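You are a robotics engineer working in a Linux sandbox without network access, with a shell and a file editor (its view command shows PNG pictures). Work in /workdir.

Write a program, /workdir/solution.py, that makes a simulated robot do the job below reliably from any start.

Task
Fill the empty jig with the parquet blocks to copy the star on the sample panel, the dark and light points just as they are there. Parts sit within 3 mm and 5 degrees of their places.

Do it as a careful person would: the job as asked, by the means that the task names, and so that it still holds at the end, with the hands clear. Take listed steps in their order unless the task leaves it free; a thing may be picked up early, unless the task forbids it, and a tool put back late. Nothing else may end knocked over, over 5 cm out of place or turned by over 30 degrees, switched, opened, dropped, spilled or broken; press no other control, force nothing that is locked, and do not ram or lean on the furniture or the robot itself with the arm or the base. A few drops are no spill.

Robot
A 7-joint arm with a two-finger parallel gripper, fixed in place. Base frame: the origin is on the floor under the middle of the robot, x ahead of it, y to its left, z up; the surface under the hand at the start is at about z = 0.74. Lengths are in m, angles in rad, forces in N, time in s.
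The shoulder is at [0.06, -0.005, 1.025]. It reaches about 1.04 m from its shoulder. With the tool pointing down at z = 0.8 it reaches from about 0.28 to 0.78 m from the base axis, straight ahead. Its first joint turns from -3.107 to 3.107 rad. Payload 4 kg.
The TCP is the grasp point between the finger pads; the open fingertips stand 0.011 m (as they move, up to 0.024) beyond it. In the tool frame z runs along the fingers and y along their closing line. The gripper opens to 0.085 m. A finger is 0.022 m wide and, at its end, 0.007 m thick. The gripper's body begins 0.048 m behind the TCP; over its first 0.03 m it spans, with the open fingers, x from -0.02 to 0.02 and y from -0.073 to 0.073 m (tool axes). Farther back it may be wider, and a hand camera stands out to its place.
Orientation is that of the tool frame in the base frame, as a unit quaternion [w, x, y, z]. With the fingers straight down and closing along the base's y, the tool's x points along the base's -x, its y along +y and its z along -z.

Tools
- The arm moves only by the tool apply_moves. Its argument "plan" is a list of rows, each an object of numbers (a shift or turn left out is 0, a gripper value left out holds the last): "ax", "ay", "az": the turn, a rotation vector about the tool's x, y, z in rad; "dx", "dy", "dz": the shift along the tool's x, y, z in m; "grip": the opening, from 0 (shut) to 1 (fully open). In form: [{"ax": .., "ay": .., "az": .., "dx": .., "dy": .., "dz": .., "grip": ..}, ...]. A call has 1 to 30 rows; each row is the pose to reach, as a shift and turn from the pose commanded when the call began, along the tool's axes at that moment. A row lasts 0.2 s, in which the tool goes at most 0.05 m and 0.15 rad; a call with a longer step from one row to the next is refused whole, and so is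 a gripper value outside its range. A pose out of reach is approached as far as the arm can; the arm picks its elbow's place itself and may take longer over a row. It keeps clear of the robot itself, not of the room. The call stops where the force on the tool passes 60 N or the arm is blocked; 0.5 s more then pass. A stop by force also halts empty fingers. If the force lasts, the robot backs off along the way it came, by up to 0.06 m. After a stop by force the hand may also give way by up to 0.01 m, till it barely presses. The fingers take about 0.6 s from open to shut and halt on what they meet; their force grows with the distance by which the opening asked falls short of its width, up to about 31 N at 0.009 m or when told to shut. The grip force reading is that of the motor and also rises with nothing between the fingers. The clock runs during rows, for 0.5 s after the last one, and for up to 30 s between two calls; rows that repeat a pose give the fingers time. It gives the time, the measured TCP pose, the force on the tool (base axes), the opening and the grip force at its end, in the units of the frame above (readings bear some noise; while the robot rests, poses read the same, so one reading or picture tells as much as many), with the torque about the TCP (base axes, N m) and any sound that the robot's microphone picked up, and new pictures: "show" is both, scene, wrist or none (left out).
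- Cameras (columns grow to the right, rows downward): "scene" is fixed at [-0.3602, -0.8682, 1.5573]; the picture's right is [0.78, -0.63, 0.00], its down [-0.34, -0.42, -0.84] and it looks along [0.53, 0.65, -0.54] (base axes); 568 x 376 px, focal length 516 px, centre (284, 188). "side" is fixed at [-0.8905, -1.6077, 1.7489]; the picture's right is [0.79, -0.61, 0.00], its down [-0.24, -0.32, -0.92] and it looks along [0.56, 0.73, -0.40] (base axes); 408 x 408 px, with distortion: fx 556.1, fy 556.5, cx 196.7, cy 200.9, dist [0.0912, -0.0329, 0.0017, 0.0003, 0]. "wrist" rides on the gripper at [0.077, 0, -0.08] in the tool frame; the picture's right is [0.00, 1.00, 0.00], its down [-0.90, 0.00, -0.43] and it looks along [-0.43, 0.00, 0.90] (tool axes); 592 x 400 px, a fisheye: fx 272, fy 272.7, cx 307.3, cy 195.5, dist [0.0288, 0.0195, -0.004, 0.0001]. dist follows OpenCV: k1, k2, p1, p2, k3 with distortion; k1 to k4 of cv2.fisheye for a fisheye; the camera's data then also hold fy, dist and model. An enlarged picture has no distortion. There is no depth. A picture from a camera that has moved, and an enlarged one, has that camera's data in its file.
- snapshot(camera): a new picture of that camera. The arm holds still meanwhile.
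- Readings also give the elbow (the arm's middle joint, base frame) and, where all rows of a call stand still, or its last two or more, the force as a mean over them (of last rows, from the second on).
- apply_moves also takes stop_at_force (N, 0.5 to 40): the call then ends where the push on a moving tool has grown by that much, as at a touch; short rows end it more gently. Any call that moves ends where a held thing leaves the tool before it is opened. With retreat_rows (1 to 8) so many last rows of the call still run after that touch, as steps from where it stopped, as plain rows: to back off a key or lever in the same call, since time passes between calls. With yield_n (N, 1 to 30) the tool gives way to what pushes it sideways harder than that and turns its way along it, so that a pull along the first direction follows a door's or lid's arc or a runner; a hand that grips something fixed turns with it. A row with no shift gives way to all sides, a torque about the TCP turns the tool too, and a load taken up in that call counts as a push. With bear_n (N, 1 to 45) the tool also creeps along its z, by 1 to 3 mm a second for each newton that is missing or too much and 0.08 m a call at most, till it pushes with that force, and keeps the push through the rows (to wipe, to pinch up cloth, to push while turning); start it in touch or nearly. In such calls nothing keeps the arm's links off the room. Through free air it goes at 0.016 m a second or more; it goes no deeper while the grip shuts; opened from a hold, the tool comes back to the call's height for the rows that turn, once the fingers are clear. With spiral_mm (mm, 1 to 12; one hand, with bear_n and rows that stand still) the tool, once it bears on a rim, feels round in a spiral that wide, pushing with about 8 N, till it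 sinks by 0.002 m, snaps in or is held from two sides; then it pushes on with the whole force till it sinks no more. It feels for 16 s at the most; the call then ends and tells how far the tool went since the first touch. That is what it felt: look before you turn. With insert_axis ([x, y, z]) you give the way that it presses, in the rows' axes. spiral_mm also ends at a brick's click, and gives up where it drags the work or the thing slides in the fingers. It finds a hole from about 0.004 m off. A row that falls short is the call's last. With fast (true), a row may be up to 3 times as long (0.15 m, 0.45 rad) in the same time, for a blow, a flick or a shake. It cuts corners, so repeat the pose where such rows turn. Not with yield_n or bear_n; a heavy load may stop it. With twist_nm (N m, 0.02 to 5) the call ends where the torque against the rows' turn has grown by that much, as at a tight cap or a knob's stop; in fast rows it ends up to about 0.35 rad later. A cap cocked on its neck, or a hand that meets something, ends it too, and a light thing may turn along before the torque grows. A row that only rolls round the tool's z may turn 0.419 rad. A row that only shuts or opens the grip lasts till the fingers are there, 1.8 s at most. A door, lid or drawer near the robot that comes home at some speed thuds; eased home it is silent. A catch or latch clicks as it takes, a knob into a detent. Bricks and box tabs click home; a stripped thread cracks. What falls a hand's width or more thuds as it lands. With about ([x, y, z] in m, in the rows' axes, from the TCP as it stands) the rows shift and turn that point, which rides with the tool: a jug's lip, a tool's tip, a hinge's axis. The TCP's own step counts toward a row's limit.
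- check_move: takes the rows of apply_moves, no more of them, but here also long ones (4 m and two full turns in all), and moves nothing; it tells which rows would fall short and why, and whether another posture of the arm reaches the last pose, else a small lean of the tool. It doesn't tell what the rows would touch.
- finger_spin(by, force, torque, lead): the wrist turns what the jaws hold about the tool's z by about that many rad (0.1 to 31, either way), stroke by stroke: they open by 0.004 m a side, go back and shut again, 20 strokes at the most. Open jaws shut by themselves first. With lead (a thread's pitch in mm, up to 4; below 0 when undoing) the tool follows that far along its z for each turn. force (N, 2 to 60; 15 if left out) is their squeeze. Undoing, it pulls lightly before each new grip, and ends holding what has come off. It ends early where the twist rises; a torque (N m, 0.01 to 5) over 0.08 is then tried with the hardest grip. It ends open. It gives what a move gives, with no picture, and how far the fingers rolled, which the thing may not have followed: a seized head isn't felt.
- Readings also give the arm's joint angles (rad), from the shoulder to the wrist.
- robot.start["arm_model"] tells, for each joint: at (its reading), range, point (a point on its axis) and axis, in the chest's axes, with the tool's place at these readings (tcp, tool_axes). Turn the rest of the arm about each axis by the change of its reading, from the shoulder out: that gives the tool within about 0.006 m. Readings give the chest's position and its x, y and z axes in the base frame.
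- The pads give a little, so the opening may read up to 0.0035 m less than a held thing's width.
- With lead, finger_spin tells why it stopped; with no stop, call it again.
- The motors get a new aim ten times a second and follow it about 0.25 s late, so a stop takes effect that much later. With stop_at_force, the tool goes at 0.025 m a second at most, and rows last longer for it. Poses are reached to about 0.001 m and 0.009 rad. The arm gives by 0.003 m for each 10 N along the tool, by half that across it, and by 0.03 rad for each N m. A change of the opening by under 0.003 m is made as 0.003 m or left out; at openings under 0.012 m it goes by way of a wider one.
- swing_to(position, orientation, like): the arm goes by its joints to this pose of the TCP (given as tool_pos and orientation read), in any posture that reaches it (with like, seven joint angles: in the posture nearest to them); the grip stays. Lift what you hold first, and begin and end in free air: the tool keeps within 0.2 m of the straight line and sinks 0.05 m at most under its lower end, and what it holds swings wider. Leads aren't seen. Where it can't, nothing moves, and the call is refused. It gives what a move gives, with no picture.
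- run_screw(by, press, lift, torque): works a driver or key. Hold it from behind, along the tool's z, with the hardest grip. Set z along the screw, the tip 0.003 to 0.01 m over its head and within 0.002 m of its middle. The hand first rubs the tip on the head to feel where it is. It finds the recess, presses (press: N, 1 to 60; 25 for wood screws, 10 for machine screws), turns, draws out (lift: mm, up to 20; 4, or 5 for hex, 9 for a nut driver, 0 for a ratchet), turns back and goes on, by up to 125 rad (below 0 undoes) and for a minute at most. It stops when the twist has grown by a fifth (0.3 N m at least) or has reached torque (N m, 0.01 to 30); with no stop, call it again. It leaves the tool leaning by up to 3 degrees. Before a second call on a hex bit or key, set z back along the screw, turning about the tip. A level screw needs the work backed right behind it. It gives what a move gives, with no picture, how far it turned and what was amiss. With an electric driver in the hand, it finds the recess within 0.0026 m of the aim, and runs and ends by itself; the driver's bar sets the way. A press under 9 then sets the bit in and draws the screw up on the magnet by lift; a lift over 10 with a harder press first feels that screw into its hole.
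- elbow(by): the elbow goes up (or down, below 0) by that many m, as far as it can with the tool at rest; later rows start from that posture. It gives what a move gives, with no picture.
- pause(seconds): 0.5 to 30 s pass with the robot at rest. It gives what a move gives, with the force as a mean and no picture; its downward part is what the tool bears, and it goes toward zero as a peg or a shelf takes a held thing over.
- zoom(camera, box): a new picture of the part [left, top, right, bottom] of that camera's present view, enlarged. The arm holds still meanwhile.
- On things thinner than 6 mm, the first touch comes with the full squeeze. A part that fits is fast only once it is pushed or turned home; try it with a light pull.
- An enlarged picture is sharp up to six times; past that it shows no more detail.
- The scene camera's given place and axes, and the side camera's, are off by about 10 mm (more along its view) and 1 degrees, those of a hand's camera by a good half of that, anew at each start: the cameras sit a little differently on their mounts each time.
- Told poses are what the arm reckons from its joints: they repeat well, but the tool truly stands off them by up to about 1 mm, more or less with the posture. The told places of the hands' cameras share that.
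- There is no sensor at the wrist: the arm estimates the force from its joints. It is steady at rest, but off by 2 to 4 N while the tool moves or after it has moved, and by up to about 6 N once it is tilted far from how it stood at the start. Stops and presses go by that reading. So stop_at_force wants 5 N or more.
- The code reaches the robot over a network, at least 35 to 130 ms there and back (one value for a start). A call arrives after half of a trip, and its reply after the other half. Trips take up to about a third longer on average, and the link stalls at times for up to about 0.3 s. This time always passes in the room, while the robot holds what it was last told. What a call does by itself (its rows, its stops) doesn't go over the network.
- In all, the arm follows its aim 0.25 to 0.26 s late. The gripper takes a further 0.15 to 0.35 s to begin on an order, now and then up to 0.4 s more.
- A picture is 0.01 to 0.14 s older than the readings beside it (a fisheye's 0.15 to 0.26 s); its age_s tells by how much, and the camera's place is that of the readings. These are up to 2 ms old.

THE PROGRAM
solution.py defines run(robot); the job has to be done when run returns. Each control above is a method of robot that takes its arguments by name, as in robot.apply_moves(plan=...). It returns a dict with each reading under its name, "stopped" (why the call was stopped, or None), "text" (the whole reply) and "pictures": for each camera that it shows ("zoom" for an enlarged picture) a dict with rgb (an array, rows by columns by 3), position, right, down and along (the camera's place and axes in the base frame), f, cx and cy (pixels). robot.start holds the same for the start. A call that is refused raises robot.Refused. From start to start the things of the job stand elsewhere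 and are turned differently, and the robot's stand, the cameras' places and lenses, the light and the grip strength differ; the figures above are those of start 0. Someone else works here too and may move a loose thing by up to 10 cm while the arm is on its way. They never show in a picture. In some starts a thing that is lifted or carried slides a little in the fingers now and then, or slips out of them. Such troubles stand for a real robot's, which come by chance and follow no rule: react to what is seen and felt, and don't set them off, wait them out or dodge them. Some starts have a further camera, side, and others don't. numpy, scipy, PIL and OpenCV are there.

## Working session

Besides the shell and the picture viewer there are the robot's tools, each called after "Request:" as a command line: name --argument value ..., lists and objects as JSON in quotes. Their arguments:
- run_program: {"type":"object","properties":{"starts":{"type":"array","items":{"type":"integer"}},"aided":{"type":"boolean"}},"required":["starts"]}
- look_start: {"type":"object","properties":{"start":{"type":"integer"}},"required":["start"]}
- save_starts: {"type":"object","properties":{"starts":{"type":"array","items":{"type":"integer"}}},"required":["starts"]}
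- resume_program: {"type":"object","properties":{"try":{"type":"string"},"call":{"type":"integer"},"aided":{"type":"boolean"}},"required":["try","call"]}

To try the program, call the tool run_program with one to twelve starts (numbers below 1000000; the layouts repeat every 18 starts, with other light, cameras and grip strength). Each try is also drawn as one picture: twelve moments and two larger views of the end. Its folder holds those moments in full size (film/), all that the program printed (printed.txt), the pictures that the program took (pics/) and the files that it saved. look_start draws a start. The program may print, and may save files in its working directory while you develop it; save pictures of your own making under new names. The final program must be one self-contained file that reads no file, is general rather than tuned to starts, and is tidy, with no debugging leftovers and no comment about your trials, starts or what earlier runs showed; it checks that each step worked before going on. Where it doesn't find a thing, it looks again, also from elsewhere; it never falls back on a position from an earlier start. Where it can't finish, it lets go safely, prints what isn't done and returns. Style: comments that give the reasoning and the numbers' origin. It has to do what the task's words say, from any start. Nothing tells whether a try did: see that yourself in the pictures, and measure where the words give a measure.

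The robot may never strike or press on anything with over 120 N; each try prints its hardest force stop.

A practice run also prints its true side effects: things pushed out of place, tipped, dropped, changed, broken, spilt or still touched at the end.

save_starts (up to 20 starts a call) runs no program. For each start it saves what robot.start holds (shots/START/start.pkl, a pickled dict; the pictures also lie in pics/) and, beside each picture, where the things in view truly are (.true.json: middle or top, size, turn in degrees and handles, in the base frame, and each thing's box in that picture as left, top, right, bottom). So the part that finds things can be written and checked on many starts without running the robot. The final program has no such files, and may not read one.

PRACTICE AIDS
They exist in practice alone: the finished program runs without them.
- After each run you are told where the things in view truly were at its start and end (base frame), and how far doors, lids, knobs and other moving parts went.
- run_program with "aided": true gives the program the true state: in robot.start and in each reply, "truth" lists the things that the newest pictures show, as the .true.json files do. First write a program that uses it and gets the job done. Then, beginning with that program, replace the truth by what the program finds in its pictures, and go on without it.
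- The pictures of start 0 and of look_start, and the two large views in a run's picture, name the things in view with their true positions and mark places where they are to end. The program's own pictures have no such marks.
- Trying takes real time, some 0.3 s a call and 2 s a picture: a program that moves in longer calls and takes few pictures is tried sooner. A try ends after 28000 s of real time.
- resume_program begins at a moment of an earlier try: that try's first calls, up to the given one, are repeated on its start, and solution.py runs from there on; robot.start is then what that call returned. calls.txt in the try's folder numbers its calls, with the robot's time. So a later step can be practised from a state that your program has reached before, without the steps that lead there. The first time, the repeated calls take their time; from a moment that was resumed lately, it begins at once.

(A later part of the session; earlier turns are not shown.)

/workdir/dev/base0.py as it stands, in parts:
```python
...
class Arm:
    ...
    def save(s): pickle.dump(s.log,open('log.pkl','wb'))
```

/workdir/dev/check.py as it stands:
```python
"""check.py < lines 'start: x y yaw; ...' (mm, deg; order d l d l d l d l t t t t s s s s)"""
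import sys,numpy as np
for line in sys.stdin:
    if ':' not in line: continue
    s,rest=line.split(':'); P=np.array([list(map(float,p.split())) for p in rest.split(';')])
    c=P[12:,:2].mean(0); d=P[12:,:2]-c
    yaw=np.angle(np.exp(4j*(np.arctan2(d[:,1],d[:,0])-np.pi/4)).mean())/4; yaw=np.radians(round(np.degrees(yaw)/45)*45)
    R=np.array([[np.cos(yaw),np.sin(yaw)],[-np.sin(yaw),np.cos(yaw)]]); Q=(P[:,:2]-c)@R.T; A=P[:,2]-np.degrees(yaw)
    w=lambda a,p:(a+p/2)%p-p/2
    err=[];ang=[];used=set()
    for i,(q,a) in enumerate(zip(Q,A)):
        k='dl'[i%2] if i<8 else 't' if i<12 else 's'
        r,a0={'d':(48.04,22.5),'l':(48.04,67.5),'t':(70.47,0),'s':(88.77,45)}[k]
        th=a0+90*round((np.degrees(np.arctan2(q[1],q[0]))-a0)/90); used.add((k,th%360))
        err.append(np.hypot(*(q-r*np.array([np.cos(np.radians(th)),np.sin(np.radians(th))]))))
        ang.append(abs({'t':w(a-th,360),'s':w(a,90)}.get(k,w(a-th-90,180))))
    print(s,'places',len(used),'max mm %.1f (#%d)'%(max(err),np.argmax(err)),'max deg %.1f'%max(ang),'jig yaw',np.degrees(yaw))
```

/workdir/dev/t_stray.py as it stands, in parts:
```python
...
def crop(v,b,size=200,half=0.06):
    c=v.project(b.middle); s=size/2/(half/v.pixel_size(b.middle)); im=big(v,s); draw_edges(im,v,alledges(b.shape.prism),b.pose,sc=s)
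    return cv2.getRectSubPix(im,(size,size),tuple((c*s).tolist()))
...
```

Request:
run_program --starts '[49,50,51,52,53,54,55,56,57,58,59,60]'

```text
start 49: the program ran to its end; ended at 638 s after 568 calls; force stops 0; side effects: none; picture: runs/024_start49/film.png
truly, at the start (base frame, m): walnut diamond middle [0.174, 0.55, 0.751], turned -41.0 degrees; maple diamond middle [0.482, 0.053, 0.751], turned 8.0 degrees; walnut diamond middle [0.353, 0.182, 0.751], turned 103.0 degrees; maple diamond middle [0.061, 0.531, 0.751], turned 135.0 degrees; walnut diamond middle [0.112, 0.414, 0.751], turned 19.0 degrees; maple diamond middle [0.502, 0.195, 0.751], turned 117.0 degrees; walnut diamond middle [0.566, 0.125, 0.751], turned 167.0 degrees; maple diamond middle [-0.004, 0.704, 0.751], turned 70.0 degrees; oak triangle middle [0.138, 0.806, 0.751], turned 0.0 degrees; oak triangle middle [0.509, 0.309, 0.751], turned -51.0 degrees; oak triangle middle [0.117, 0.668, 0.751], turned 37.0 degrees; oak triangle middle [0.627, 0.416, 0.751], turned 65.0 degrees; oak square middle [0.255, 0.637, 0.751], turned 26.0 degrees; oak square middle [0.249, 0.255, 0.751], turned 57.0 degrees; oak square middle [0.19, 0.722, 0.751], turned 175.0 degrees; oak square middle [0.338, 0.293, 0.751], turned 95.0 degrees
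truly, at the end (base frame, m): walnut diamond middle [0.24, 0.459, 0.763], turned 68.0 degrees; maple diamond middle [0.33, 0.458, 0.763], turned -67.0 degrees; walnut diamond middle [0.33, 0.422, 0.763], turned -113.0 degrees; maple diamond middle [0.24, 0.422, 0.763], turned 112.0 degrees; walnut diamond middle [0.266, 0.397, 0.763], turned 158.0 degrees; maple diamond middle [0.303, 0.397, 0.763], turned 23.0 degrees; walnut diamond middle [0.304, 0.485, 0.763], turned 158.0 degrees; maple diamond middle [0.267, 0.485, 0.763], turned -157.0 degrees; oak triangle middle [0.234, 0.391, 0.763], turned -135.0 degrees; oak triangle middle [0.335, 0.39, 0.763], turned -45.0 degrees; oak triangle middle [0.235, 0.491, 0.763], turned 135.0 degrees; oak triangle middle [0.336, 0.491, 0.763], turned 45.0 degrees; oak square middle [0.285, 0.53, 0.763], turned 135.0 degrees; oak square middle [0.195, 0.441, 0.763], turned -135.0 degrees; oak square middle [0.374, 0.441, 0.763], turned 135.0 degrees; oak square middle [0.285, 0.351, 0.763], turned -45.0 degrees
Done: all sixteen blocks lie in their places.

start 50: the program ran to its end; ended at 733 s after 598 calls; force stops 0; side effects: none; picture: runs/024_start50/film.png
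truly, at the start (base frame, m): walnut diamond middle [0.618, 0.336, 0.751], turned 151.0 degrees; maple diamond middle [0.595, 0.0, 0.751], turned -101.0 degrees; walnut diamond middle [0.47, -0.016, 0.751], turned -100.0 degrees; maple diamond middle [0.462, 0.208, 0.751], turned -137.0 degrees; walnut diamond middle [0.725, 0.453, 0.751], turned -165.0 degrees; maple diamond middle [0.508, -0.134, 0.751], turned -75.0 degrees; walnut diamond middle [0.514, -0.238, 0.751], turned -93.0 degrees; maple diamond middle [0.473, 0.416, 0.751], turned 73.0 degrees; oak triangle middle [0.465, 0.064, 0.751], turned -42.0 degrees; oak triangle middle [0.618, -0.123, 0.751], turned -12.0 degrees; oak triangle middle [0.532, 0.539, 0.751], turned -14.0 degrees; oak triangle middle [0.684, -0.23, 0.751], turned -41.0 degrees; oak square middle [0.856, 0.33, 0.751], turned -23.0 degrees; oak square middle [0.807, -0.122, 0.751], turned -153.0 degrees; oak square middle [0.611, 0.438, 0.751], turned -31.0 degrees; oak square middle [0.708, -0.083, 0.751], turned 97.0 degrees
truly, at the end (base frame, m): walnut diamond middle [0.595, 0.204, 0.763], turned -157.0 degrees; maple diamond middle [0.595, 0.116, 0.763], turned -23.0 degrees; walnut diamond middle [0.568, 0.142, 0.763], turned 114.0 degrees; maple diamond middle [0.568, 0.179, 0.763], turned 68.0 degrees; walnut diamond middle [0.658, 0.179, 0.763], turned -68.0 degrees; maple diamond middle [0.657, 0.142, 0.763], turned -113.0 degrees; walnut diamond middle [0.632, 0.115, 0.763], turned -158.0 degrees; maple diamond middle [0.631, 0.204, 0.763], turned 158.0 degrees; oak triangle middle [0.542, 0.161, 0.763], turned -180.0 degrees; oak triangle middle [0.612, 0.089, 0.763], turned -90.0 degrees; oak triangle middle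 [0.613, 0.231, 0.763], turned 90.0 degrees; oak triangle middle [0.684, 0.159, 0.763], turned 0.0 degrees; oak square middle [0.55, 0.097, 0.763], turned -90.0 degrees; oak square middle [0.676, 0.223, 0.763], turned -90.0 degrees; oak square middle [0.55, 0.223, 0.763], turned -90.0 degrees; oak square middle [0.676, 0.097, 0.763], turned 0.0 degrees
Done: all sixteen blocks lie in their places.

start 51: the program ran to its end; ended at 773 s after 636 calls; force stops 0; side effects: none; picture: runs/024_start51/film.png
truly, at the start (base frame, m): walnut diamond middle [0.362, 0.417, 0.751], turned -6.0 degrees; maple diamond middle [0.295, 0.059, 0.751], turned 86.0 degrees; walnut diamond middle [0.349, -0.149, 0.751], turned -54.0 degrees; maple diamond middle [0.32, 0.237, 0.751], turned -156.0 degrees; walnut diamond middle [0.564, 0.507, 0.751], turned -2.0 degrees; maple diamond middle [0.438, -0.128, 0.751], turned -3.0 degrees; walnut diamond middle [0.38, -0.274, 0.751], turned 112.0 degrees; maple diamond middle [0.371, 0.542, 0.751], turned -88.0 degrees; oak triangle middle [0.66, 0.364, 0.751], turned 140.0 degrees; oak triangle middle [0.433, 0.009, 0.751], turned 50.0 degrees; oak triangle middle [0.455, 0.381, 0.751], turned -31.0 degrees; oak triangle middle [0.537, -0.214, 0.751], turned 128.0 degrees; oak square middle [0.538, 0.352, 0.751], turned 177.0 degrees; oak square middle [0.572, -0.053, 0.751], turned -112.0 degrees; oak square middle [0.64, 0.484, 0.751], turned -143.0 degrees; oak square middle [0.668, -0.088, 0.751], turned 75.0 degrees
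truly, at the end (base frame, m): walnut diamond middle [0.445, 0.204, 0.763], turned 23.0 degrees; maple diamond middle [0.507, 0.142, 0.763], turned 67.0 degrees; walnut diamond middle [0.481, 0.115, 0.763], turned -157.0 degrees; maple diamond middle [0.419, 0.179, 0.763], turned -112.0 degrees; walnut diamond middle [0.509, 0.179, 0.763], turned 112.0 degrees; maple diamond middle [0.444, 0.116, 0.763], turned 157.0 degrees; walnut diamond middle [0.418, 0.141, 0.763], turned 112.0 degrees; maple diamond middle [0.482, 0.205, 0.763], turned -22.0 degrees; oak triangle middle [0.534, 0.159, 0.763], turned 0.0 degrees; oak triangle middle [0.462, 0.089, 0.763], turned -90.0 degrees; oak triangle middle [0.463, 0.231, 0.763], turned 90.0 degrees; oak triangle middle [0.392, 0.159, 0.763], turned 180.0 degrees; oak square middle [0.526, 0.223, 0.763], turned -90.0 degrees; oak square middle [0.526, 0.097, 0.763], turned -180.0 degrees; oak square middle [0.4, 0.223, 0.763], turned -179.0 degrees; oak square middle [0.4, 0.097, 0.763], turned -90.0 degrees
Setback: the fingers did not get hold of the triangle block.
Setback: a square block slipped out of the fingers.
Setback: a dark block slipped out of the fingers.
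Done: all sixteen blocks lie in their places.

start 52: the program ran to its end; ended at 689 s after 598 calls; force stops 0; side effects: none; picture: runs/024_start52/film.png
truly, at the start (base frame, m): walnut diamond middle [0.418, 0.415, 0.751], turned -87.0 degrees; maple diamond middle [0.636, 0.206, 0.751], turned 15.0 degrees; walnut diamond middle [0.332, 0.243, 0.751], turned -50.0 degrees; maple diamond middle [0.385, 0.489, 0.751], turned -93.0 degrees; walnut diamond middle [0.367, 0.552, 0.751], turned -99.0 degrees; maple diamond middle [0.588, 0.08, 0.751], turned 86.0 degrees; walnut diamond middle [0.371, 0.12, 0.751], turned 63.0 degrees; maple diamond middle [0.343, 0.642, 0.751], turned -149.0 degrees; oak triangle middle [0.365, 0.341, 0.751], turned 4.0 degrees; oak triangle middle [0.581, -0.006, 0.751], turned 162.0 degrees; oak triangle middle [0.756, 0.419, 0.751], turned -129.0 degrees; oak triangle middle [0.445, -0.1, 0.751], turned -66.0 degrees; oak square middle [0.533, 0.44, 0.751], turned 83.0 degrees; oak square middle [0.721, 0.027, 0.751], turned -163.0 degrees; oak square middle [0.575, 0.594, 0.751], turned 145.0 degrees; oak square middle [0.398, -0.004, 0.751], turned -173.0 degrees
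truly, at the end (base frame, m): walnut diamond middle [0.494, 0.304, 0.763], turned 23.0 degrees; maple diamond middle [0.558, 0.241, 0.763], turned -113.0 degrees; walnut diamond middle [0.468, 0.241, 0.763], turned -67.0 degrees; maple diamond middle [0.469, 0.278, 0.763], turned 68.0 degrees; walnut diamond middle [0.558, 0.278, 0.763], turned 113.0 degrees; maple diamond middle [0.494, 0.215, 0.763], turned 158.0 degrees; walnut diamond middle [0.531, 0.216, 0.763], turned 22.0 degrees; maple diamond middle [0.531, 0.304, 0.763], turned -23.0 degrees; oak triangle middle [0.442, 0.261, 0.763], turned 180.0 degrees; oak triangle middle [0.512, 0.189, 0.763], turned -90.0 degrees; oak triangle middle [0.513, 0.331, 0.763], turned 90.0 degrees; oak triangle middle [0.584, 0.259, 0.763], turned 0.0 degrees; oak square middle [0.576, 0.323, 0.763], turned -90.0 degrees; oak square middle [0.576, 0.197, 0.763], turned 90.0 degrees; oak square middle [0.45, 0.323, 0.763], turned 180.0 degrees; oak square middle [0.45, 0.197, 0.763], turned 0.0 degrees
Done: all sixteen blocks lie in their places.

start 53: the program ran to its end; ended at 655 s after 531 calls; force stops 0; side effects: none; picture: runs/024_start53/film.png
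truly, at the start (base frame, m): walnut diamond middle [0.271, 0.226, 0.751], turned -111.0 degrees; maple diamond middle [0.381, 0.127, 0.751], turned -141.0 degrees; walnut diamond middle [0.579, 0.116, 0.751], turned 54.0 degrees; maple diamond middle [0.45, 0.651, 0.751], turned -76.0 degrees; walnut diamond middle [0.17, 0.38, 0.751], turned 148.0 degrees; maple diamond middle [0.616, -0.052, 0.751], turned -70.0 degrees; walnut diamond middle [0.811, 0.132, 0.751], turned 100.0 degrees; maple diamond middle [0.229, 0.505, 0.751], turned 124.0 degrees; oak triangle middle [0.309, 0.333, 0.751], turned 102.0 degrees; oak triangle middle [0.475, 0.057, 0.751], turned -151.0 degrees; oak triangle middle [0.279, 0.437, 0.751], turned -49.0 degrees; oak triangle middle [0.729, -0.083, 0.751], turned 154.0 degrees; oak square middle [0.545, 0.547, 0.751], turned -15.0 degrees; oak square middle [0.683, 0.06, 0.751], turned -18.0 degrees; oak square middle [0.438, 0.477, 0.751], turned 61.0 degrees; oak square middle [0.658, 0.151, 0.751], turned 133.0 degrees
truly, at the end (base frame, m): walnut diamond middle [0.416, 0.282, 0.763], turned 68.0 degrees; maple diamond middle [0.416, 0.245, 0.763], turned 113.0 degrees; walnut diamond middle [0.506, 0.245, 0.763], turned 68.0 degrees; maple diamond middle [0.505, 0.281, 0.763], turned -68.0 degrees; walnut diamond middle [0.443, 0.219, 0.763], turned 158.0 degrees; maple diamond middle [0.481, 0.219, 0.763], turned -157.0 degrees; walnut diamond middle [0.481, 0.309, 0.763], turned 158.0 degrees; maple diamond middle [0.444, 0.308, 0.763], turned -157.0 degrees; oak triangle middle [0.412, 0.315, 0.763], turned 135.0 degrees; oak triangle middle [0.512, 0.214, 0.763], turned -45.0 degrees; oak triangle middle [0.411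, 0.214, 0.763], turned -135.0 degrees; oak triangle middle [0.513, 0.313, 0.763], turned 45.0 degrees; oak square middle [0.372, 0.264, 0.763], turned 45.0 degrees; oak square middle [0.462, 0.174, 0.763], turned -135.0 degrees; oak square middle [0.462, 0.353, 0.763], turned 135.0 degrees; oak square middle [0.551, 0.264, 0.763], turned 45.0 degrees
Done: all sixteen blocks lie in their places.

start 54: the program ran to its end; ended at 692 s after 621 calls; force stops 0; side effects: none; picture: runs/024_start54/film.png
truly, at the start (base frame, m): walnut diamond middle [0.446, 0.192, 0.751], turned 77.0 degrees; maple diamond middle [0.449, -0.183, 0.751], turned -165.0 degrees; walnut diamond middle [0.413, -0.415, 0.751], turned -118.0 degrees; maple diamond middle [0.326, 0.27, 0.751], turned -74.0 degrees; walnut diamond middle [0.306, -0.013, 0.751], turned -153.0 degrees; maple diamond middle [0.336, -0.217, 0.751], turned -96.0 degrees; walnut diamond middle [0.303, -0.411, 0.751], turned 7.0 degrees; maple diamond middle [0.455, 0.368, 0.751], turned 92.0 degrees; oak triangle middle [0.559, 0.139, 0.751], turned 43.0 degrees; oak triangle middle [0.632, -0.158, 0.751], turned 169.0 degrees; oak triangle middle [0.68, 0.204, 0.751], turned -126.0 degrees; oak triangle middle [0.517, -0.342, 0.751], turned -179.0 degrees; oak square middle [0.693, 0.317, 0.751], turned -23.0 degrees; oak square middle [0.55, -0.157, 0.751], turned 41.0 degrees; oak square middle [0.593, 0.352, 0.751], turned -149.0 degrees; oak square middle [0.727, -0.18, 0.751], turned 142.0 degrees
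truly, at the end (base frame, m): walnut diamond middle [0.445, 0.054, 0.763], turned -157.0 degrees; maple diamond middle [0.445, -0.034, 0.763], turned -23.0 degrees; walnut diamond middle [0.481, -0.034, 0.763], turned -157.0 degrees; maple diamond middle [0.418, 0.028, 0.763], turned 67.0 degrees; walnut diamond middle [0.506, 0.028, 0.763], turned -67.0 degrees; maple diamond middle [0.506, -0.008, 0.763], turned -112.0 degrees; walnut diamond middle [0.418, -0.009, 0.763], turned 112.0 degrees; maple diamond middle [0.482, 0.055, 0.763], turned -22.0 degrees; oak triangle middle [0.462, -0.061, 0.763], turned -90.0 degrees; oak triangle middle [0.534, 0.009, 0.763], turned 0.0 degrees; oak triangle middle [0.462, 0.081, 0.763], turned 90.0 degrees; oak triangle middle [0.392, 0.01, 0.763], turned 180.0 degrees; oak square middle [0.4, -0.053, 0.763], turned -90.0 degrees; oak square middle [0.526, -0.053, 0.763], turned 0.0 degrees; oak square middle [0.4, 0.073, 0.763], turned -90.0 degrees; oak square middle [0.526, 0.073, 0.763], turned -180.0 degrees
Setback: the fingers did not get hold of the light block.
Done: all sixteen blocks lie in their places.

start 55: the program ran to its end; ended at 974 s after 776 calls; force stops 0; side effects: none; picture: runs/024_start55/film.png
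truly, at the start (base frame, m): walnut diamond middle [-0.002, 0.514, 0.751], turned 149.0 degrees; maple diamond middle [0.215, 0.323, 0.751], turned -32.0 degrees; walnut diamond middle [0.085, 0.391, 0.751], turned -170.0 degrees; maple diamond middle [0.023, 0.638, 0.751], turned -51.0 degrees; walnut diamond middle [0.072, 0.595, 0.751], turned 137.0 degrees; maple diamond middle [0.299, 0.198, 0.751], turned 128.0 degrees; walnut diamond middle [0.435, 0.464, 0.751], turned -143.0 degrees; maple diamond middle [-0.07, 0.741, 0.751], turned -40.0 degrees; oak triangle middle [0.141, 0.68, 0.751], turned -145.0 degrees; oak triangle middle [0.417, 0.216, 0.751], turned 18.0 degrees; oak triangle middle [0.056, 0.797, 0.751], turned 40.0 degrees; oak triangle middle [0.407, 0.104, 0.751], turned 76.0 degrees; oak square middle [0.254, 0.821, 0.751], turned 23.0 degrees; oak square middle [0.352, 0.292, 0.751], turned 109.0 degrees; oak square middle [0.137, 0.847, 0.751], turned -95.0 degrees; oak square middle [0.525, 0.325, 0.751], turned -120.0 degrees
truly, at the end (base frame, m): walnut diamond middle [0.259, 0.491, 0.763], turned -112.0 degrees; maple diamond middle [0.232, 0.467, 0.763], turned -157.0 degrees; walnut diamond middle [0.195, 0.466, 0.763], turned -23.0 degrees; maple diamond middle [0.197, 0.555, 0.763], turned 23.0 degrees; walnut diamond middle [0.17, 0.531, 0.763], turned 67.0 degrees; maple diamond middle [0.171, 0.494, 0.763], turned -68.0 degrees; walnut diamond middle [0.233, 0.556, 0.763], turned 159.0 degrees; maple diamond middle [0.258, 0.528, 0.763], turned 114.0 degrees; oak triangle middle [0.264, 0.46, 0.763], turned -45.0 degrees; oak triangle middle [0.163, 0.462, 0.763], turned -135.0 degrees; oak triangle middle [0.164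, 0.562, 0.763], turned 135.0 degrees; oak triangle middle [0.265, 0.561, 0.763], turned 45.0 degrees; oak square middle [0.214, 0.601, 0.763], turned -135.0 degrees; oak square middle [0.214, 0.422, 0.763], turned -45.0 degrees; oak square middle [0.125, 0.512, 0.763], turned 45.0 degrees; oak square middle [0.304, 0.511, 0.763], turned -45.0 degrees
Setback: a triangle block slipped out of the fingers.
Setback: a triangle block slipped out of the fingers.
Setback: a square block slipped out of the fingers.
Setback: a dark block slipped out of the fingers.
Setback: a light block slipped out of the fingers.
Done: all sixteen blocks lie in their places.

start 56: the program ran to its end; ended at 789 s after 649 calls; force stops 0; side effects: none; picture: runs/024_start56/film.png
truly, at the start (base frame, m): walnut diamond middle [0.474, 0.395, 0.751], turned -86.0 degrees; maple diamond middle [0.457, -0.021, 0.751], turned 121.0 degrees; walnut diamond middle [0.327, -0.071, 0.751], turned -92.0 degrees; maple diamond middle [0.302, 0.223, 0.751], turned -169.0 degrees; walnut diamond middle [0.32, 0.432, 0.751], turned -108.0 degrees; maple diamond middle [0.419, -0.179, 0.751], turned -98.0 degrees; walnut diamond middle [0.301, 0.014, 0.751], turned -19.0 degrees; maple diamond middle [0.355, 0.507, 0.751], turned -82.0 degrees; oak triangle middle [0.49, 0.316, 0.751], turned -116.0 degrees; oak triangle middle [0.559, -0.194, 0.751], turned 125.0 degrees; oak triangle middle [0.551, 0.488, 0.751], turned 60.0 degrees; oak triangle middle [0.311, -0.276, 0.751], turned 77.0 degrees; oak square middle [0.655, 0.378, 0.751], turned -180.0 degrees; oak square middle [0.661, 0.001, 0.751], turned -102.0 degrees; oak square middle [0.641, 0.481, 0.751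], turned -144.0 degrees; oak square middle [0.585, -0.082, 0.751], turned 59.0 degrees
truly, at the end (base frame, m): walnut diamond middle [0.444, 0.203, 0.763], turned 23.0 degrees; maple diamond middle [0.444, 0.116, 0.763], turned -22.0 degrees; walnut diamond middle [0.419, 0.141, 0.763], turned 113.0 degrees; maple diamond middle [0.417, 0.178, 0.763], turned 67.0 degrees; walnut diamond middle [0.507, 0.178, 0.763], turned -67.0 degrees; maple diamond middle [0.507, 0.141, 0.763], turned -113.0 degrees; walnut diamond middle [0.481, 0.115, 0.763], turned -158.0 degrees; maple diamond middle [0.482, 0.204, 0.763], turned -24.0 degrees; oak triangle middle [0.463, 0.231, 0.763], turned 90.0 degrees; oak triangle middle [0.463, 0.089, 0.763], turned -90.0 degrees; oak triangle middle [0.534, 0.16, 0.763], turned 0.0 degrees; oak triangle middle [0.392, 0.16, 0.763], turned 180.0 degrees; oak square middle [0.526, 0.223, 0.763], turned -90.0 degrees; oak square middle [0.526, 0.096, 0.763], turned 0.0 degrees; oak square middle [0.4, 0.223, 0.763], turned 0.0 degrees; oak square middle [0.4, 0.097, 0.763], turned 0.0 degrees
Setback: a square block slipped out of the fingers.
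Setback: a square block slipped out of the fingers.
Setback: a square block slipped out of the fingers.
Setback: the fingers did not get hold of the light block.
Setback: a dark block slipped out of the fingers.
Setback: a light block slipped out of the fingers.
Done: all sixteen blocks lie in their places.

start 57: the program ran to its end; ended at 676 s after 584 calls; force stops 0; side effects: none; picture: runs/024_start57/film.png
truly, at the start (base frame, m): walnut diamond middle [0.432, 0.323, 0.751], turned -28.0 degrees; maple diamond middle [0.444, 0.054, 0.751], turned 71.0 degrees; walnut diamond middle [0.455, -0.021, 0.751], turned 94.0 degrees; maple diamond middle [0.428, 0.457, 0.751], turned 136.0 degrees; walnut diamond middle [0.453, 0.546, 0.751], turned -99.0 degrees; maple diamond middle [0.483, -0.103, 0.751], turned 93.0 degrees; walnut diamond middle [0.599, -0.113, 0.751], turned 106.0 degrees; maple diamond middle [0.466, 0.658, 0.751], turned -39.0 degrees; oak triangle middle [0.576, 0.607, 0.751], turned 116.0 degrees; oak triangle middle [0.405, 0.182, 0.751], turned 50.0 degrees; oak triangle middle [0.611, 0.53, 0.751], turned 102.0 degrees; oak triangle middle [0.755, -0.048, 0.751], turned -77.0 degrees; oak square middle [0.583, 0.432, 0.751], turned 66.0 degrees; oak square middle [0.566, 0.053, 0.751], turned -176.0 degrees; oak square middle [0.745, 0.563, 0.751], turned 157.0 degrees; oak square middle [0.733, 0.06, 0.751], turned -25.0 degrees
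truly, at the end (base frame, m): walnut diamond middle [0.544, 0.304, 0.763], turned 22.0 degrees; maple diamond middle [0.545, 0.216, 0.763], turned 158.0 degrees; walnut diamond middle [0.583, 0.215, 0.763], turned 22.0 degrees; maple diamond middle [0.519, 0.278, 0.763], turned 67.0 degrees; walnut diamond middle [0.607, 0.278, 0.763], turned -68.0 degrees; maple diamond middle [0.609, 0.241, 0.763], turned 67.0 degrees; walnut diamond middle [0.519, 0.241, 0.763], turned 112.0 degrees; maple diamond middle [0.582, 0.305, 0.763], turned 158.0 degrees; oak triangle middle [0.634, 0.26, 0.763], turned 0.0 degrees; oak triangle middle [0.492, 0.26, 0.763], turned 180.0 degrees; oak triangle middle [0.563, 0.331, 0.763], turned 90.0 degrees; oak triangle middle [0.562, 0.188, 0.763], turned -90.0 degrees; oak square middle [0.626, 0.323, 0.763], turned -90.0 degrees; oak square middle [0.626, 0.197, 0.763], turned 90.0 degrees; oak square middle [0.5, 0.323, 0.763], turned 90.0 degrees; oak square middle [0.5, 0.196, 0.763], turned 180.0 degrees
Done: all sixteen blocks lie in their places.

start 58: the program ran to its end; ended at 678 s after 583 calls; force stops 0; side effects: none; picture: runs/024_start58/film.png
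truly, at the start (base frame, m): walnut diamond middle [0.617, 0.435, 0.751], turned -67.0 degrees; maple diamond middle [0.346, -0.148, 0.751], turned 108.0 degrees; walnut diamond middle [0.649, -0.144, 0.751], turned 173.0 degrees; maple diamond middle [0.477, 0.405, 0.751], turned -67.0 degrees; walnut diamond middle [0.293, 0.255, 0.751], turned -179.0 degrees; maple diamond middle [0.303, 0.129, 0.751], turned 167.0 degrees; walnut diamond middle [0.481, -0.114, 0.751], turned -101.0 degrees; maple diamond middle [0.432, 0.494, 0.751], turned 105.0 degrees; oak triangle middle [0.316, 0.564, 0.751], turned 169.0 degrees; oak triangle middle [0.445, -0.034, 0.751], turned -45.0 degrees; oak triangle middle [0.607, 0.554, 0.751], turned -175.0 degrees; oak triangle middle [0.638, 0.038, 0.751], turned -2.0 degrees; oak square middle [0.59, 0.34, 0.751], turned -25.0 degrees; oak square middle [0.353, 0.02, 0.751], turned -112.0 degrees; oak square middle [0.716, 0.508, 0.751], turned 157.0 degrees; oak square middle [0.558, 0.045, 0.751], turned 61.0 degrees
truly, at the end (base frame, m): walnut diamond middle [0.507, 0.228, 0.763], turned -67.0 degrees; maple diamond middle [0.507, 0.191, 0.763], turned -112.0 degrees; walnut diamond middle [0.444, 0.254, 0.763], turned -158.0 degrees; maple diamond middle [0.481, 0.254, 0.763], turned 156.0 degrees; walnut diamond middle [0.419, 0.192, 0.763], turned -68.0 degrees; maple diamond middle [0.444, 0.165, 0.763], turned -23.0 degrees; walnut diamond middle [0.482, 0.165, 0.763], turned 23.0 degrees; maple diamond middle [0.419, 0.228, 0.763], turned -113.0 degrees; oak triangle middle [0.392, 0.211, 0.763], turned 180.0 degrees; oak triangle middle [0.463, 0.138, 0.763], turned -90.0 degrees; oak triangle middle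 [0.462, 0.281, 0.763], turned 90.0 degrees; oak triangle middle [0.534, 0.21, 0.763], turned 0.0 degrees; oak square middle [0.526, 0.273, 0.763], turned 90.0 degrees; oak square middle [0.4, 0.146, 0.763], turned 180.0 degrees; oak square middle [0.4, 0.273, 0.763], turned 0.0 degrees; oak square middle [0.526, 0.146, 0.763], turned 90.0 degrees
Setback: a light block slipped out of the fingers.
Done: all sixteen blocks lie in their places.

start 59: the program ran to its end; ended at 828 s after 724 calls; force stops 0; side effects: none; picture: runs/024_start59/film.png
truly, at the start (base frame, m): walnut diamond middle [0.407, 0.277, 0.751], turned 14.0 degrees; maple diamond middle [0.457, 0.042, 0.751], turned -88.0 degrees; walnut diamond middle [0.402, 0.132, 0.751], turned -171.0 degrees; maple diamond middle [0.432, 0.468, 0.751], turned -81.0 degrees; walnut diamond middle [0.707, 0.373, 0.751], turned -104.0 degrees; maple diamond middle [0.435, -0.089, 0.751], turned -24.0 degrees; walnut diamond middle [0.514, -0.214, 0.751], turned 23.0 degrees; maple diamond middle [0.481, 0.553, 0.751], turned -117.0 degrees; oak triangle middle [0.572, 0.516, 0.751], turned -179.0 degrees; oak triangle middle [0.355, 0.004, 0.751], turned -6.0 degrees; oak triangle middle [0.6, 0.601, 0.751], turned -69.0 degrees; oak triangle middle [0.527, -0.081, 0.751], turned 149.0 degrees; oak square middle [0.699, 0.574, 0.751], turned 69.0 degrees; oak square middle [0.636, -0.034, 0.751], turned 22.0 degrees; oak square middle [0.698, 0.466, 0.751], turned 154.0 degrees; oak square middle [0.733, -0.064, 0.751], turned 3.0 degrees
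truly, at the end (base frame, m): walnut diamond middle [0.545, 0.254, 0.763], turned 23.0 degrees; maple diamond middle [0.544, 0.166, 0.763], turned -23.0 degrees; walnut diamond middle [0.518, 0.192, 0.763], turned -67.0 degrees; maple diamond middle [0.518, 0.229, 0.763], turned 68.0 degrees; walnut diamond middle [0.608, 0.228, 0.763], turned -67.0 degrees; maple diamond middle [0.607, 0.191, 0.763], turned 68.0 degrees; walnut diamond middle [0.582, 0.164, 0.763], turned -157.0 degrees; maple diamond middle [0.581, 0.253, 0.763], turned -22.0 degrees; oak triangle middle [0.563, 0.281, 0.763], turned 90.0 degrees; oak triangle middle [0.492, 0.21, 0.763], turned 180.0 degrees; oak triangle middle [0.634, 0.208, 0.763], turned 0.0 degrees; oak triangle middle [0.563, 0.138, 0.763], turned -90.0 degrees; oak square middle [0.5, 0.273, 0.763], turned 180.0 degrees; oak square middle [0.626, 0.146, 0.763], turned -90.0 degrees; oak square middle [0.626, 0.273, 0.763], turned 0.0 degrees; oak square middle [0.5, 0.146, 0.763], turned -90.0 degrees
Setback: a light block slipped out of the fingers.
Setback: a dark block slipped out of the fingers.
Done: all sixteen blocks lie in their places.

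start 60: the program ran to its end; ended at 896 s after 722 calls; force stops 0; side effects: none; picture: runs/024_start60/film.png
truly, at the start (base frame, m): walnut diamond middle [0.576, 0.002, 0.751], turned -82.0 degrees; maple diamond middle [0.441, -0.059, 0.751], turned -15.0 degrees; walnut diamond middle [0.316, -0.2, 0.751], turned -177.0 degrees; maple diamond middle [0.753, -0.126, 0.751], turned 135.0 degrees; walnut diamond middle [0.663, 0.053, 0.751], turned -131.0 degrees; maple diamond middle [0.239, -0.312, 0.751], turned 4.0 degrees; walnut diamond middle [0.455, -0.332, 0.751], turned 42.0 degrees; maple diamond middle [0.778, 0.09, 0.751], turned -157.0 degrees; oak triangle middle [0.81, -0.218, 0.751], turned -19.0 degrees; oak triangle middle [0.371, -0.485, 0.751], turned -137.0 degrees; oak triangle middle [0.76, -0.023, 0.751], turned 118.0 degrees; oak triangle middle [0.262, -0.456, 0.751], turned -96.0 degrees; oak square middle [0.926, -0.069, 0.751], turned 110.0 degrees; oak square middle [0.393, -0.251, 0.751], turned 50.0 degrees; oak square middle [0.873, -0.141, 0.751], turned -57.0 degrees; oak square middle [0.573, -0.507, 0.751], turned -44.0 degrees
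truly, at the end (base frame, m): walnut diamond middle [0.564, -0.135, 0.763], turned 158.0 degrees; maple diamond middle [0.528, -0.135, 0.763], turned -157.0 degrees; walnut diamond middle [0.501, -0.161, 0.763], turned -114.0 degrees; maple diamond middle [0.591, -0.161, 0.763], turned 112.0 degrees; walnut diamond middle [0.591, -0.197, 0.763], turned -113.0 degrees; maple diamond middle [0.503, -0.198, 0.763], turned 112.0 degrees; walnut diamond middle [0.529, -0.224, 0.763], turned 157.0 degrees; maple diamond middle [0.566, -0.224, 0.763], turned -157.0 degrees; oak triangle middle [0.598, -0.229, 0.763], turned -45.0 degrees; oak triangle middle [0.497, -0.23, 0.763], turned -135.0 degrees; oak triangle middle [0.597, -0.129, 0.763], turned 45.0 degrees; oak triangle middle [0.497, -0.128, 0.763], turned 135.0 degrees; oak square middle [0.636, -0.179, 0.763], turned -45.0 degrees; oak square middle [0.457, -0.179, 0.763], turned -135.0 degrees; oak square middle [0.547, -0.089, 0.763], turned -45.0 degrees; oak square middle [0.547, -0.269, 0.763], turned -135.0 degrees
Setback: the fingers did not get hold of the triangle block.
Setback: a square block slipped out of the fingers.
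Setback: a triangle block slipped out of the fingers.
Setback: a dark block slipped out of the fingers.
Setback: a light block slipped out of the fingers.
Done: all sixteen blocks lie in their places.
```

```bash
cd /workdir && python3 dev/check.py <<'E'
49: 240 459 68;330 458 -67;330 422 -113;240 422 112;266 397 158;303 397 23;304 485 158;267 485 -157;234 391 -135;335 390 -45;235 491 135;336 491 45;285 530 135;195 441 -135;374 441 135;285 351 -45
50: 595 204 -157;595 116 -23;568 142 114;568 179 68;658 179 -68;657 142 -113;632 115 -158;631 204 158;542 161 -180;612 89 -90;613 231 90;684 159 0;550 97 -90;676 223 -90;550 223 -90;676 97 0
51: 445 204 23;507 142 67;481 115 -157;419 179 -112;509 179 112;444 116 157;418 141 112;482 205 -22;534 159 0;462 89 -90;463 231 90;392 159 180;526 223 -90;526 97 -180;400 223 -179;400 97 -90
52: 494 304 23;558 241 -113;468 241 -67;469 278 68;558 278 113;494 215 158;531 216 22;531 304 -23;442 261 180;512 189 -90;513 331 90;584 259 0;576 323 -90;576 197 90;450 323 180;450 197 0
53: 416 282 68;416 245 113;506 245 68;505 281 -68;443 219 158;481 219 -157;481 309 158;444 308 -157;412 315 135;512 214 -45;411 214 -135;513 313 45;372 264 45;462 174 -135;462 353 135;551 264 45
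54: 445 54 -157;445 -34 -23;481 -34 -157;418 28 67;506 28 -67;506 -8 -112;418 -9 112;482 55 -22;462 -61 -90;534 9 0;462 81 90;392 10 180;400 -53 -90;526 -53 0;400 73 -90;526 73 -180
55: 259 491 -112;232 467 -157;195 466 -23;197 555 23;170 531 67;171 494 -68;233 556 159;258 528 114;264 460 -45;163 462 -135;164 562 135;265 561 45;214 601 -135;214 422 -45;125 512 45;304 511 -45
56: 444 203 23;444 116 -22;419 141 113;417 178 67;507 178 -67;507 141 -113;481 115 -158;482 204 -24;463 231 90;463 89 -90;534 160 0;392 160 180;526 223 -90;526 96 0;400 223 0;400 97 0
57: 544 304 22;545 216 158;583 215 22;519 278 67;607 278 -68;609 241 67;519 241 112;582 305 158;634 260 0;492 260 180;563 331 90;562 188 -90;626 323 -90;626 197 90;500 323 90;500 196 180
58: 507 228 -67;507 191 -112;444 254 -158;481 254 156;419 192 -68;444 165 -23;482 165 23;419 228 -113;392 211 180;463 138 -90;462 281 90;534 210 0;526 273 90;400 146 180;400 273 0;526 146 90
59: 545 254 23;544 166 -23;518 192 -67;518 229 68;608 228 -67;607 191 68;582 164 -157;581 253 -22;563 281 90;492 210 180;634 208 0;563 138 -90;500 273 180;626 146 -90;626 273 0;500 146 -90
60: 564 -135 158;528 -135 -157;501 -161 -114;591 -161 112;591 -197 -113;503 -198 112;529 -224 157;566 -224 -157;598 -229 -45;497 -230 -135;597 -129 45;497 -128 135;636 -179 -45;457 -179 -135;547 -89 -45;547 -269 -135
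E
cat runs/024_*/printed.txt | sort | uniq -c; for s in 49 50 51 52 53 54 55 56 57 58 59 60; do echo -n "$s:$(grep -c slipped runs/024_start$s/printed.txt)/$(grep -c 'get hold' runs/024_start$s/printed.txt) "; done; md5sum solution.py
python3 - <<'E'
from PIL import Image
W=Image.new('RGB',(4*400,3*270))
for k,s in enumerate(range(49,61)):
    im=Image.open(f'/workdir/runs/024_start{s}/film.png').convert('RGB').crop((664,600,1256,1000)).resize((400,270),Image.LANCZOS)
    W.paste(im,(k%4*400,k//4*270))
W.save('/tmp/v.png')
W=Image.new('RGB',(4*448,3*280))
import glob
for k,s in enumerate(range(49,61)):
    im=Image.open(sorted(glob.glob(f'/workdir/runs/024_start{s}/film/*'))[-1]).convert('RGB').resize((448,280),Image.LANCZOS)
    W.paste(im,(k%4*448,k//4*280))
W.save('/tmp/v2.png')
E
```

```text
49 places 16 max mm 1.5 (#11) max deg 0.5 jig yaw 45.0
50 places 16 max mm 1.1 (#9) max deg 1.5 jig yaw 0.0
51 places 16 max mm 1.7 (#4) max deg 1.0 jig yaw 0.0
52 places 16 max mm 1.1 (#9) max deg 0.5 jig yaw 0.0
53 places 16 max mm 1.6 (#3) max deg 0.5 jig yaw 45.0
54 places 16 max mm 1.4 (#4) max deg 0.5 jig yaw 0.0
55 places 16 max mm 2.1 (#0) max deg 1.5 jig yaw 45.0
56 places 16 max mm 1.6 (#3) max deg 1.5 jig yaw 0.0
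57 places 16 max mm 1.7 (#5) max deg 0.5 jig yaw 0.0
58 places 16 max mm 1.6 (#8) max deg 1.5 jig yaw 0.0
59 places 16 max mm 1.6 (#10) max deg 0.5 jig yaw 0.0
60 places 16 max mm 1.4 (#8) max deg 1.5 jig yaw -45.0
     12 Done: all sixteen blocks lie in their places.
      5 Setback: a dark block slipped out of the fingers.
      5 Setback: a light block slipped out of the fingers.
      6 Setback: a square block slipped out of the fingers.
      3 Setback: a triangle block slipped out of the fingers.
      2 Setback: the fingers did not get hold of the light block.
      2 Setback: the fingers did not get hold of the triangle block.
49:0/0 50:0/0 51:2/1 52:0/0 53:0/0 54:0/1 55:5/0 56:5/1 57:0/0 58:1/0 59:2/0 60:4/1 59d4b7c5a5c101121816f6f0bb2daef7  solution.py
```

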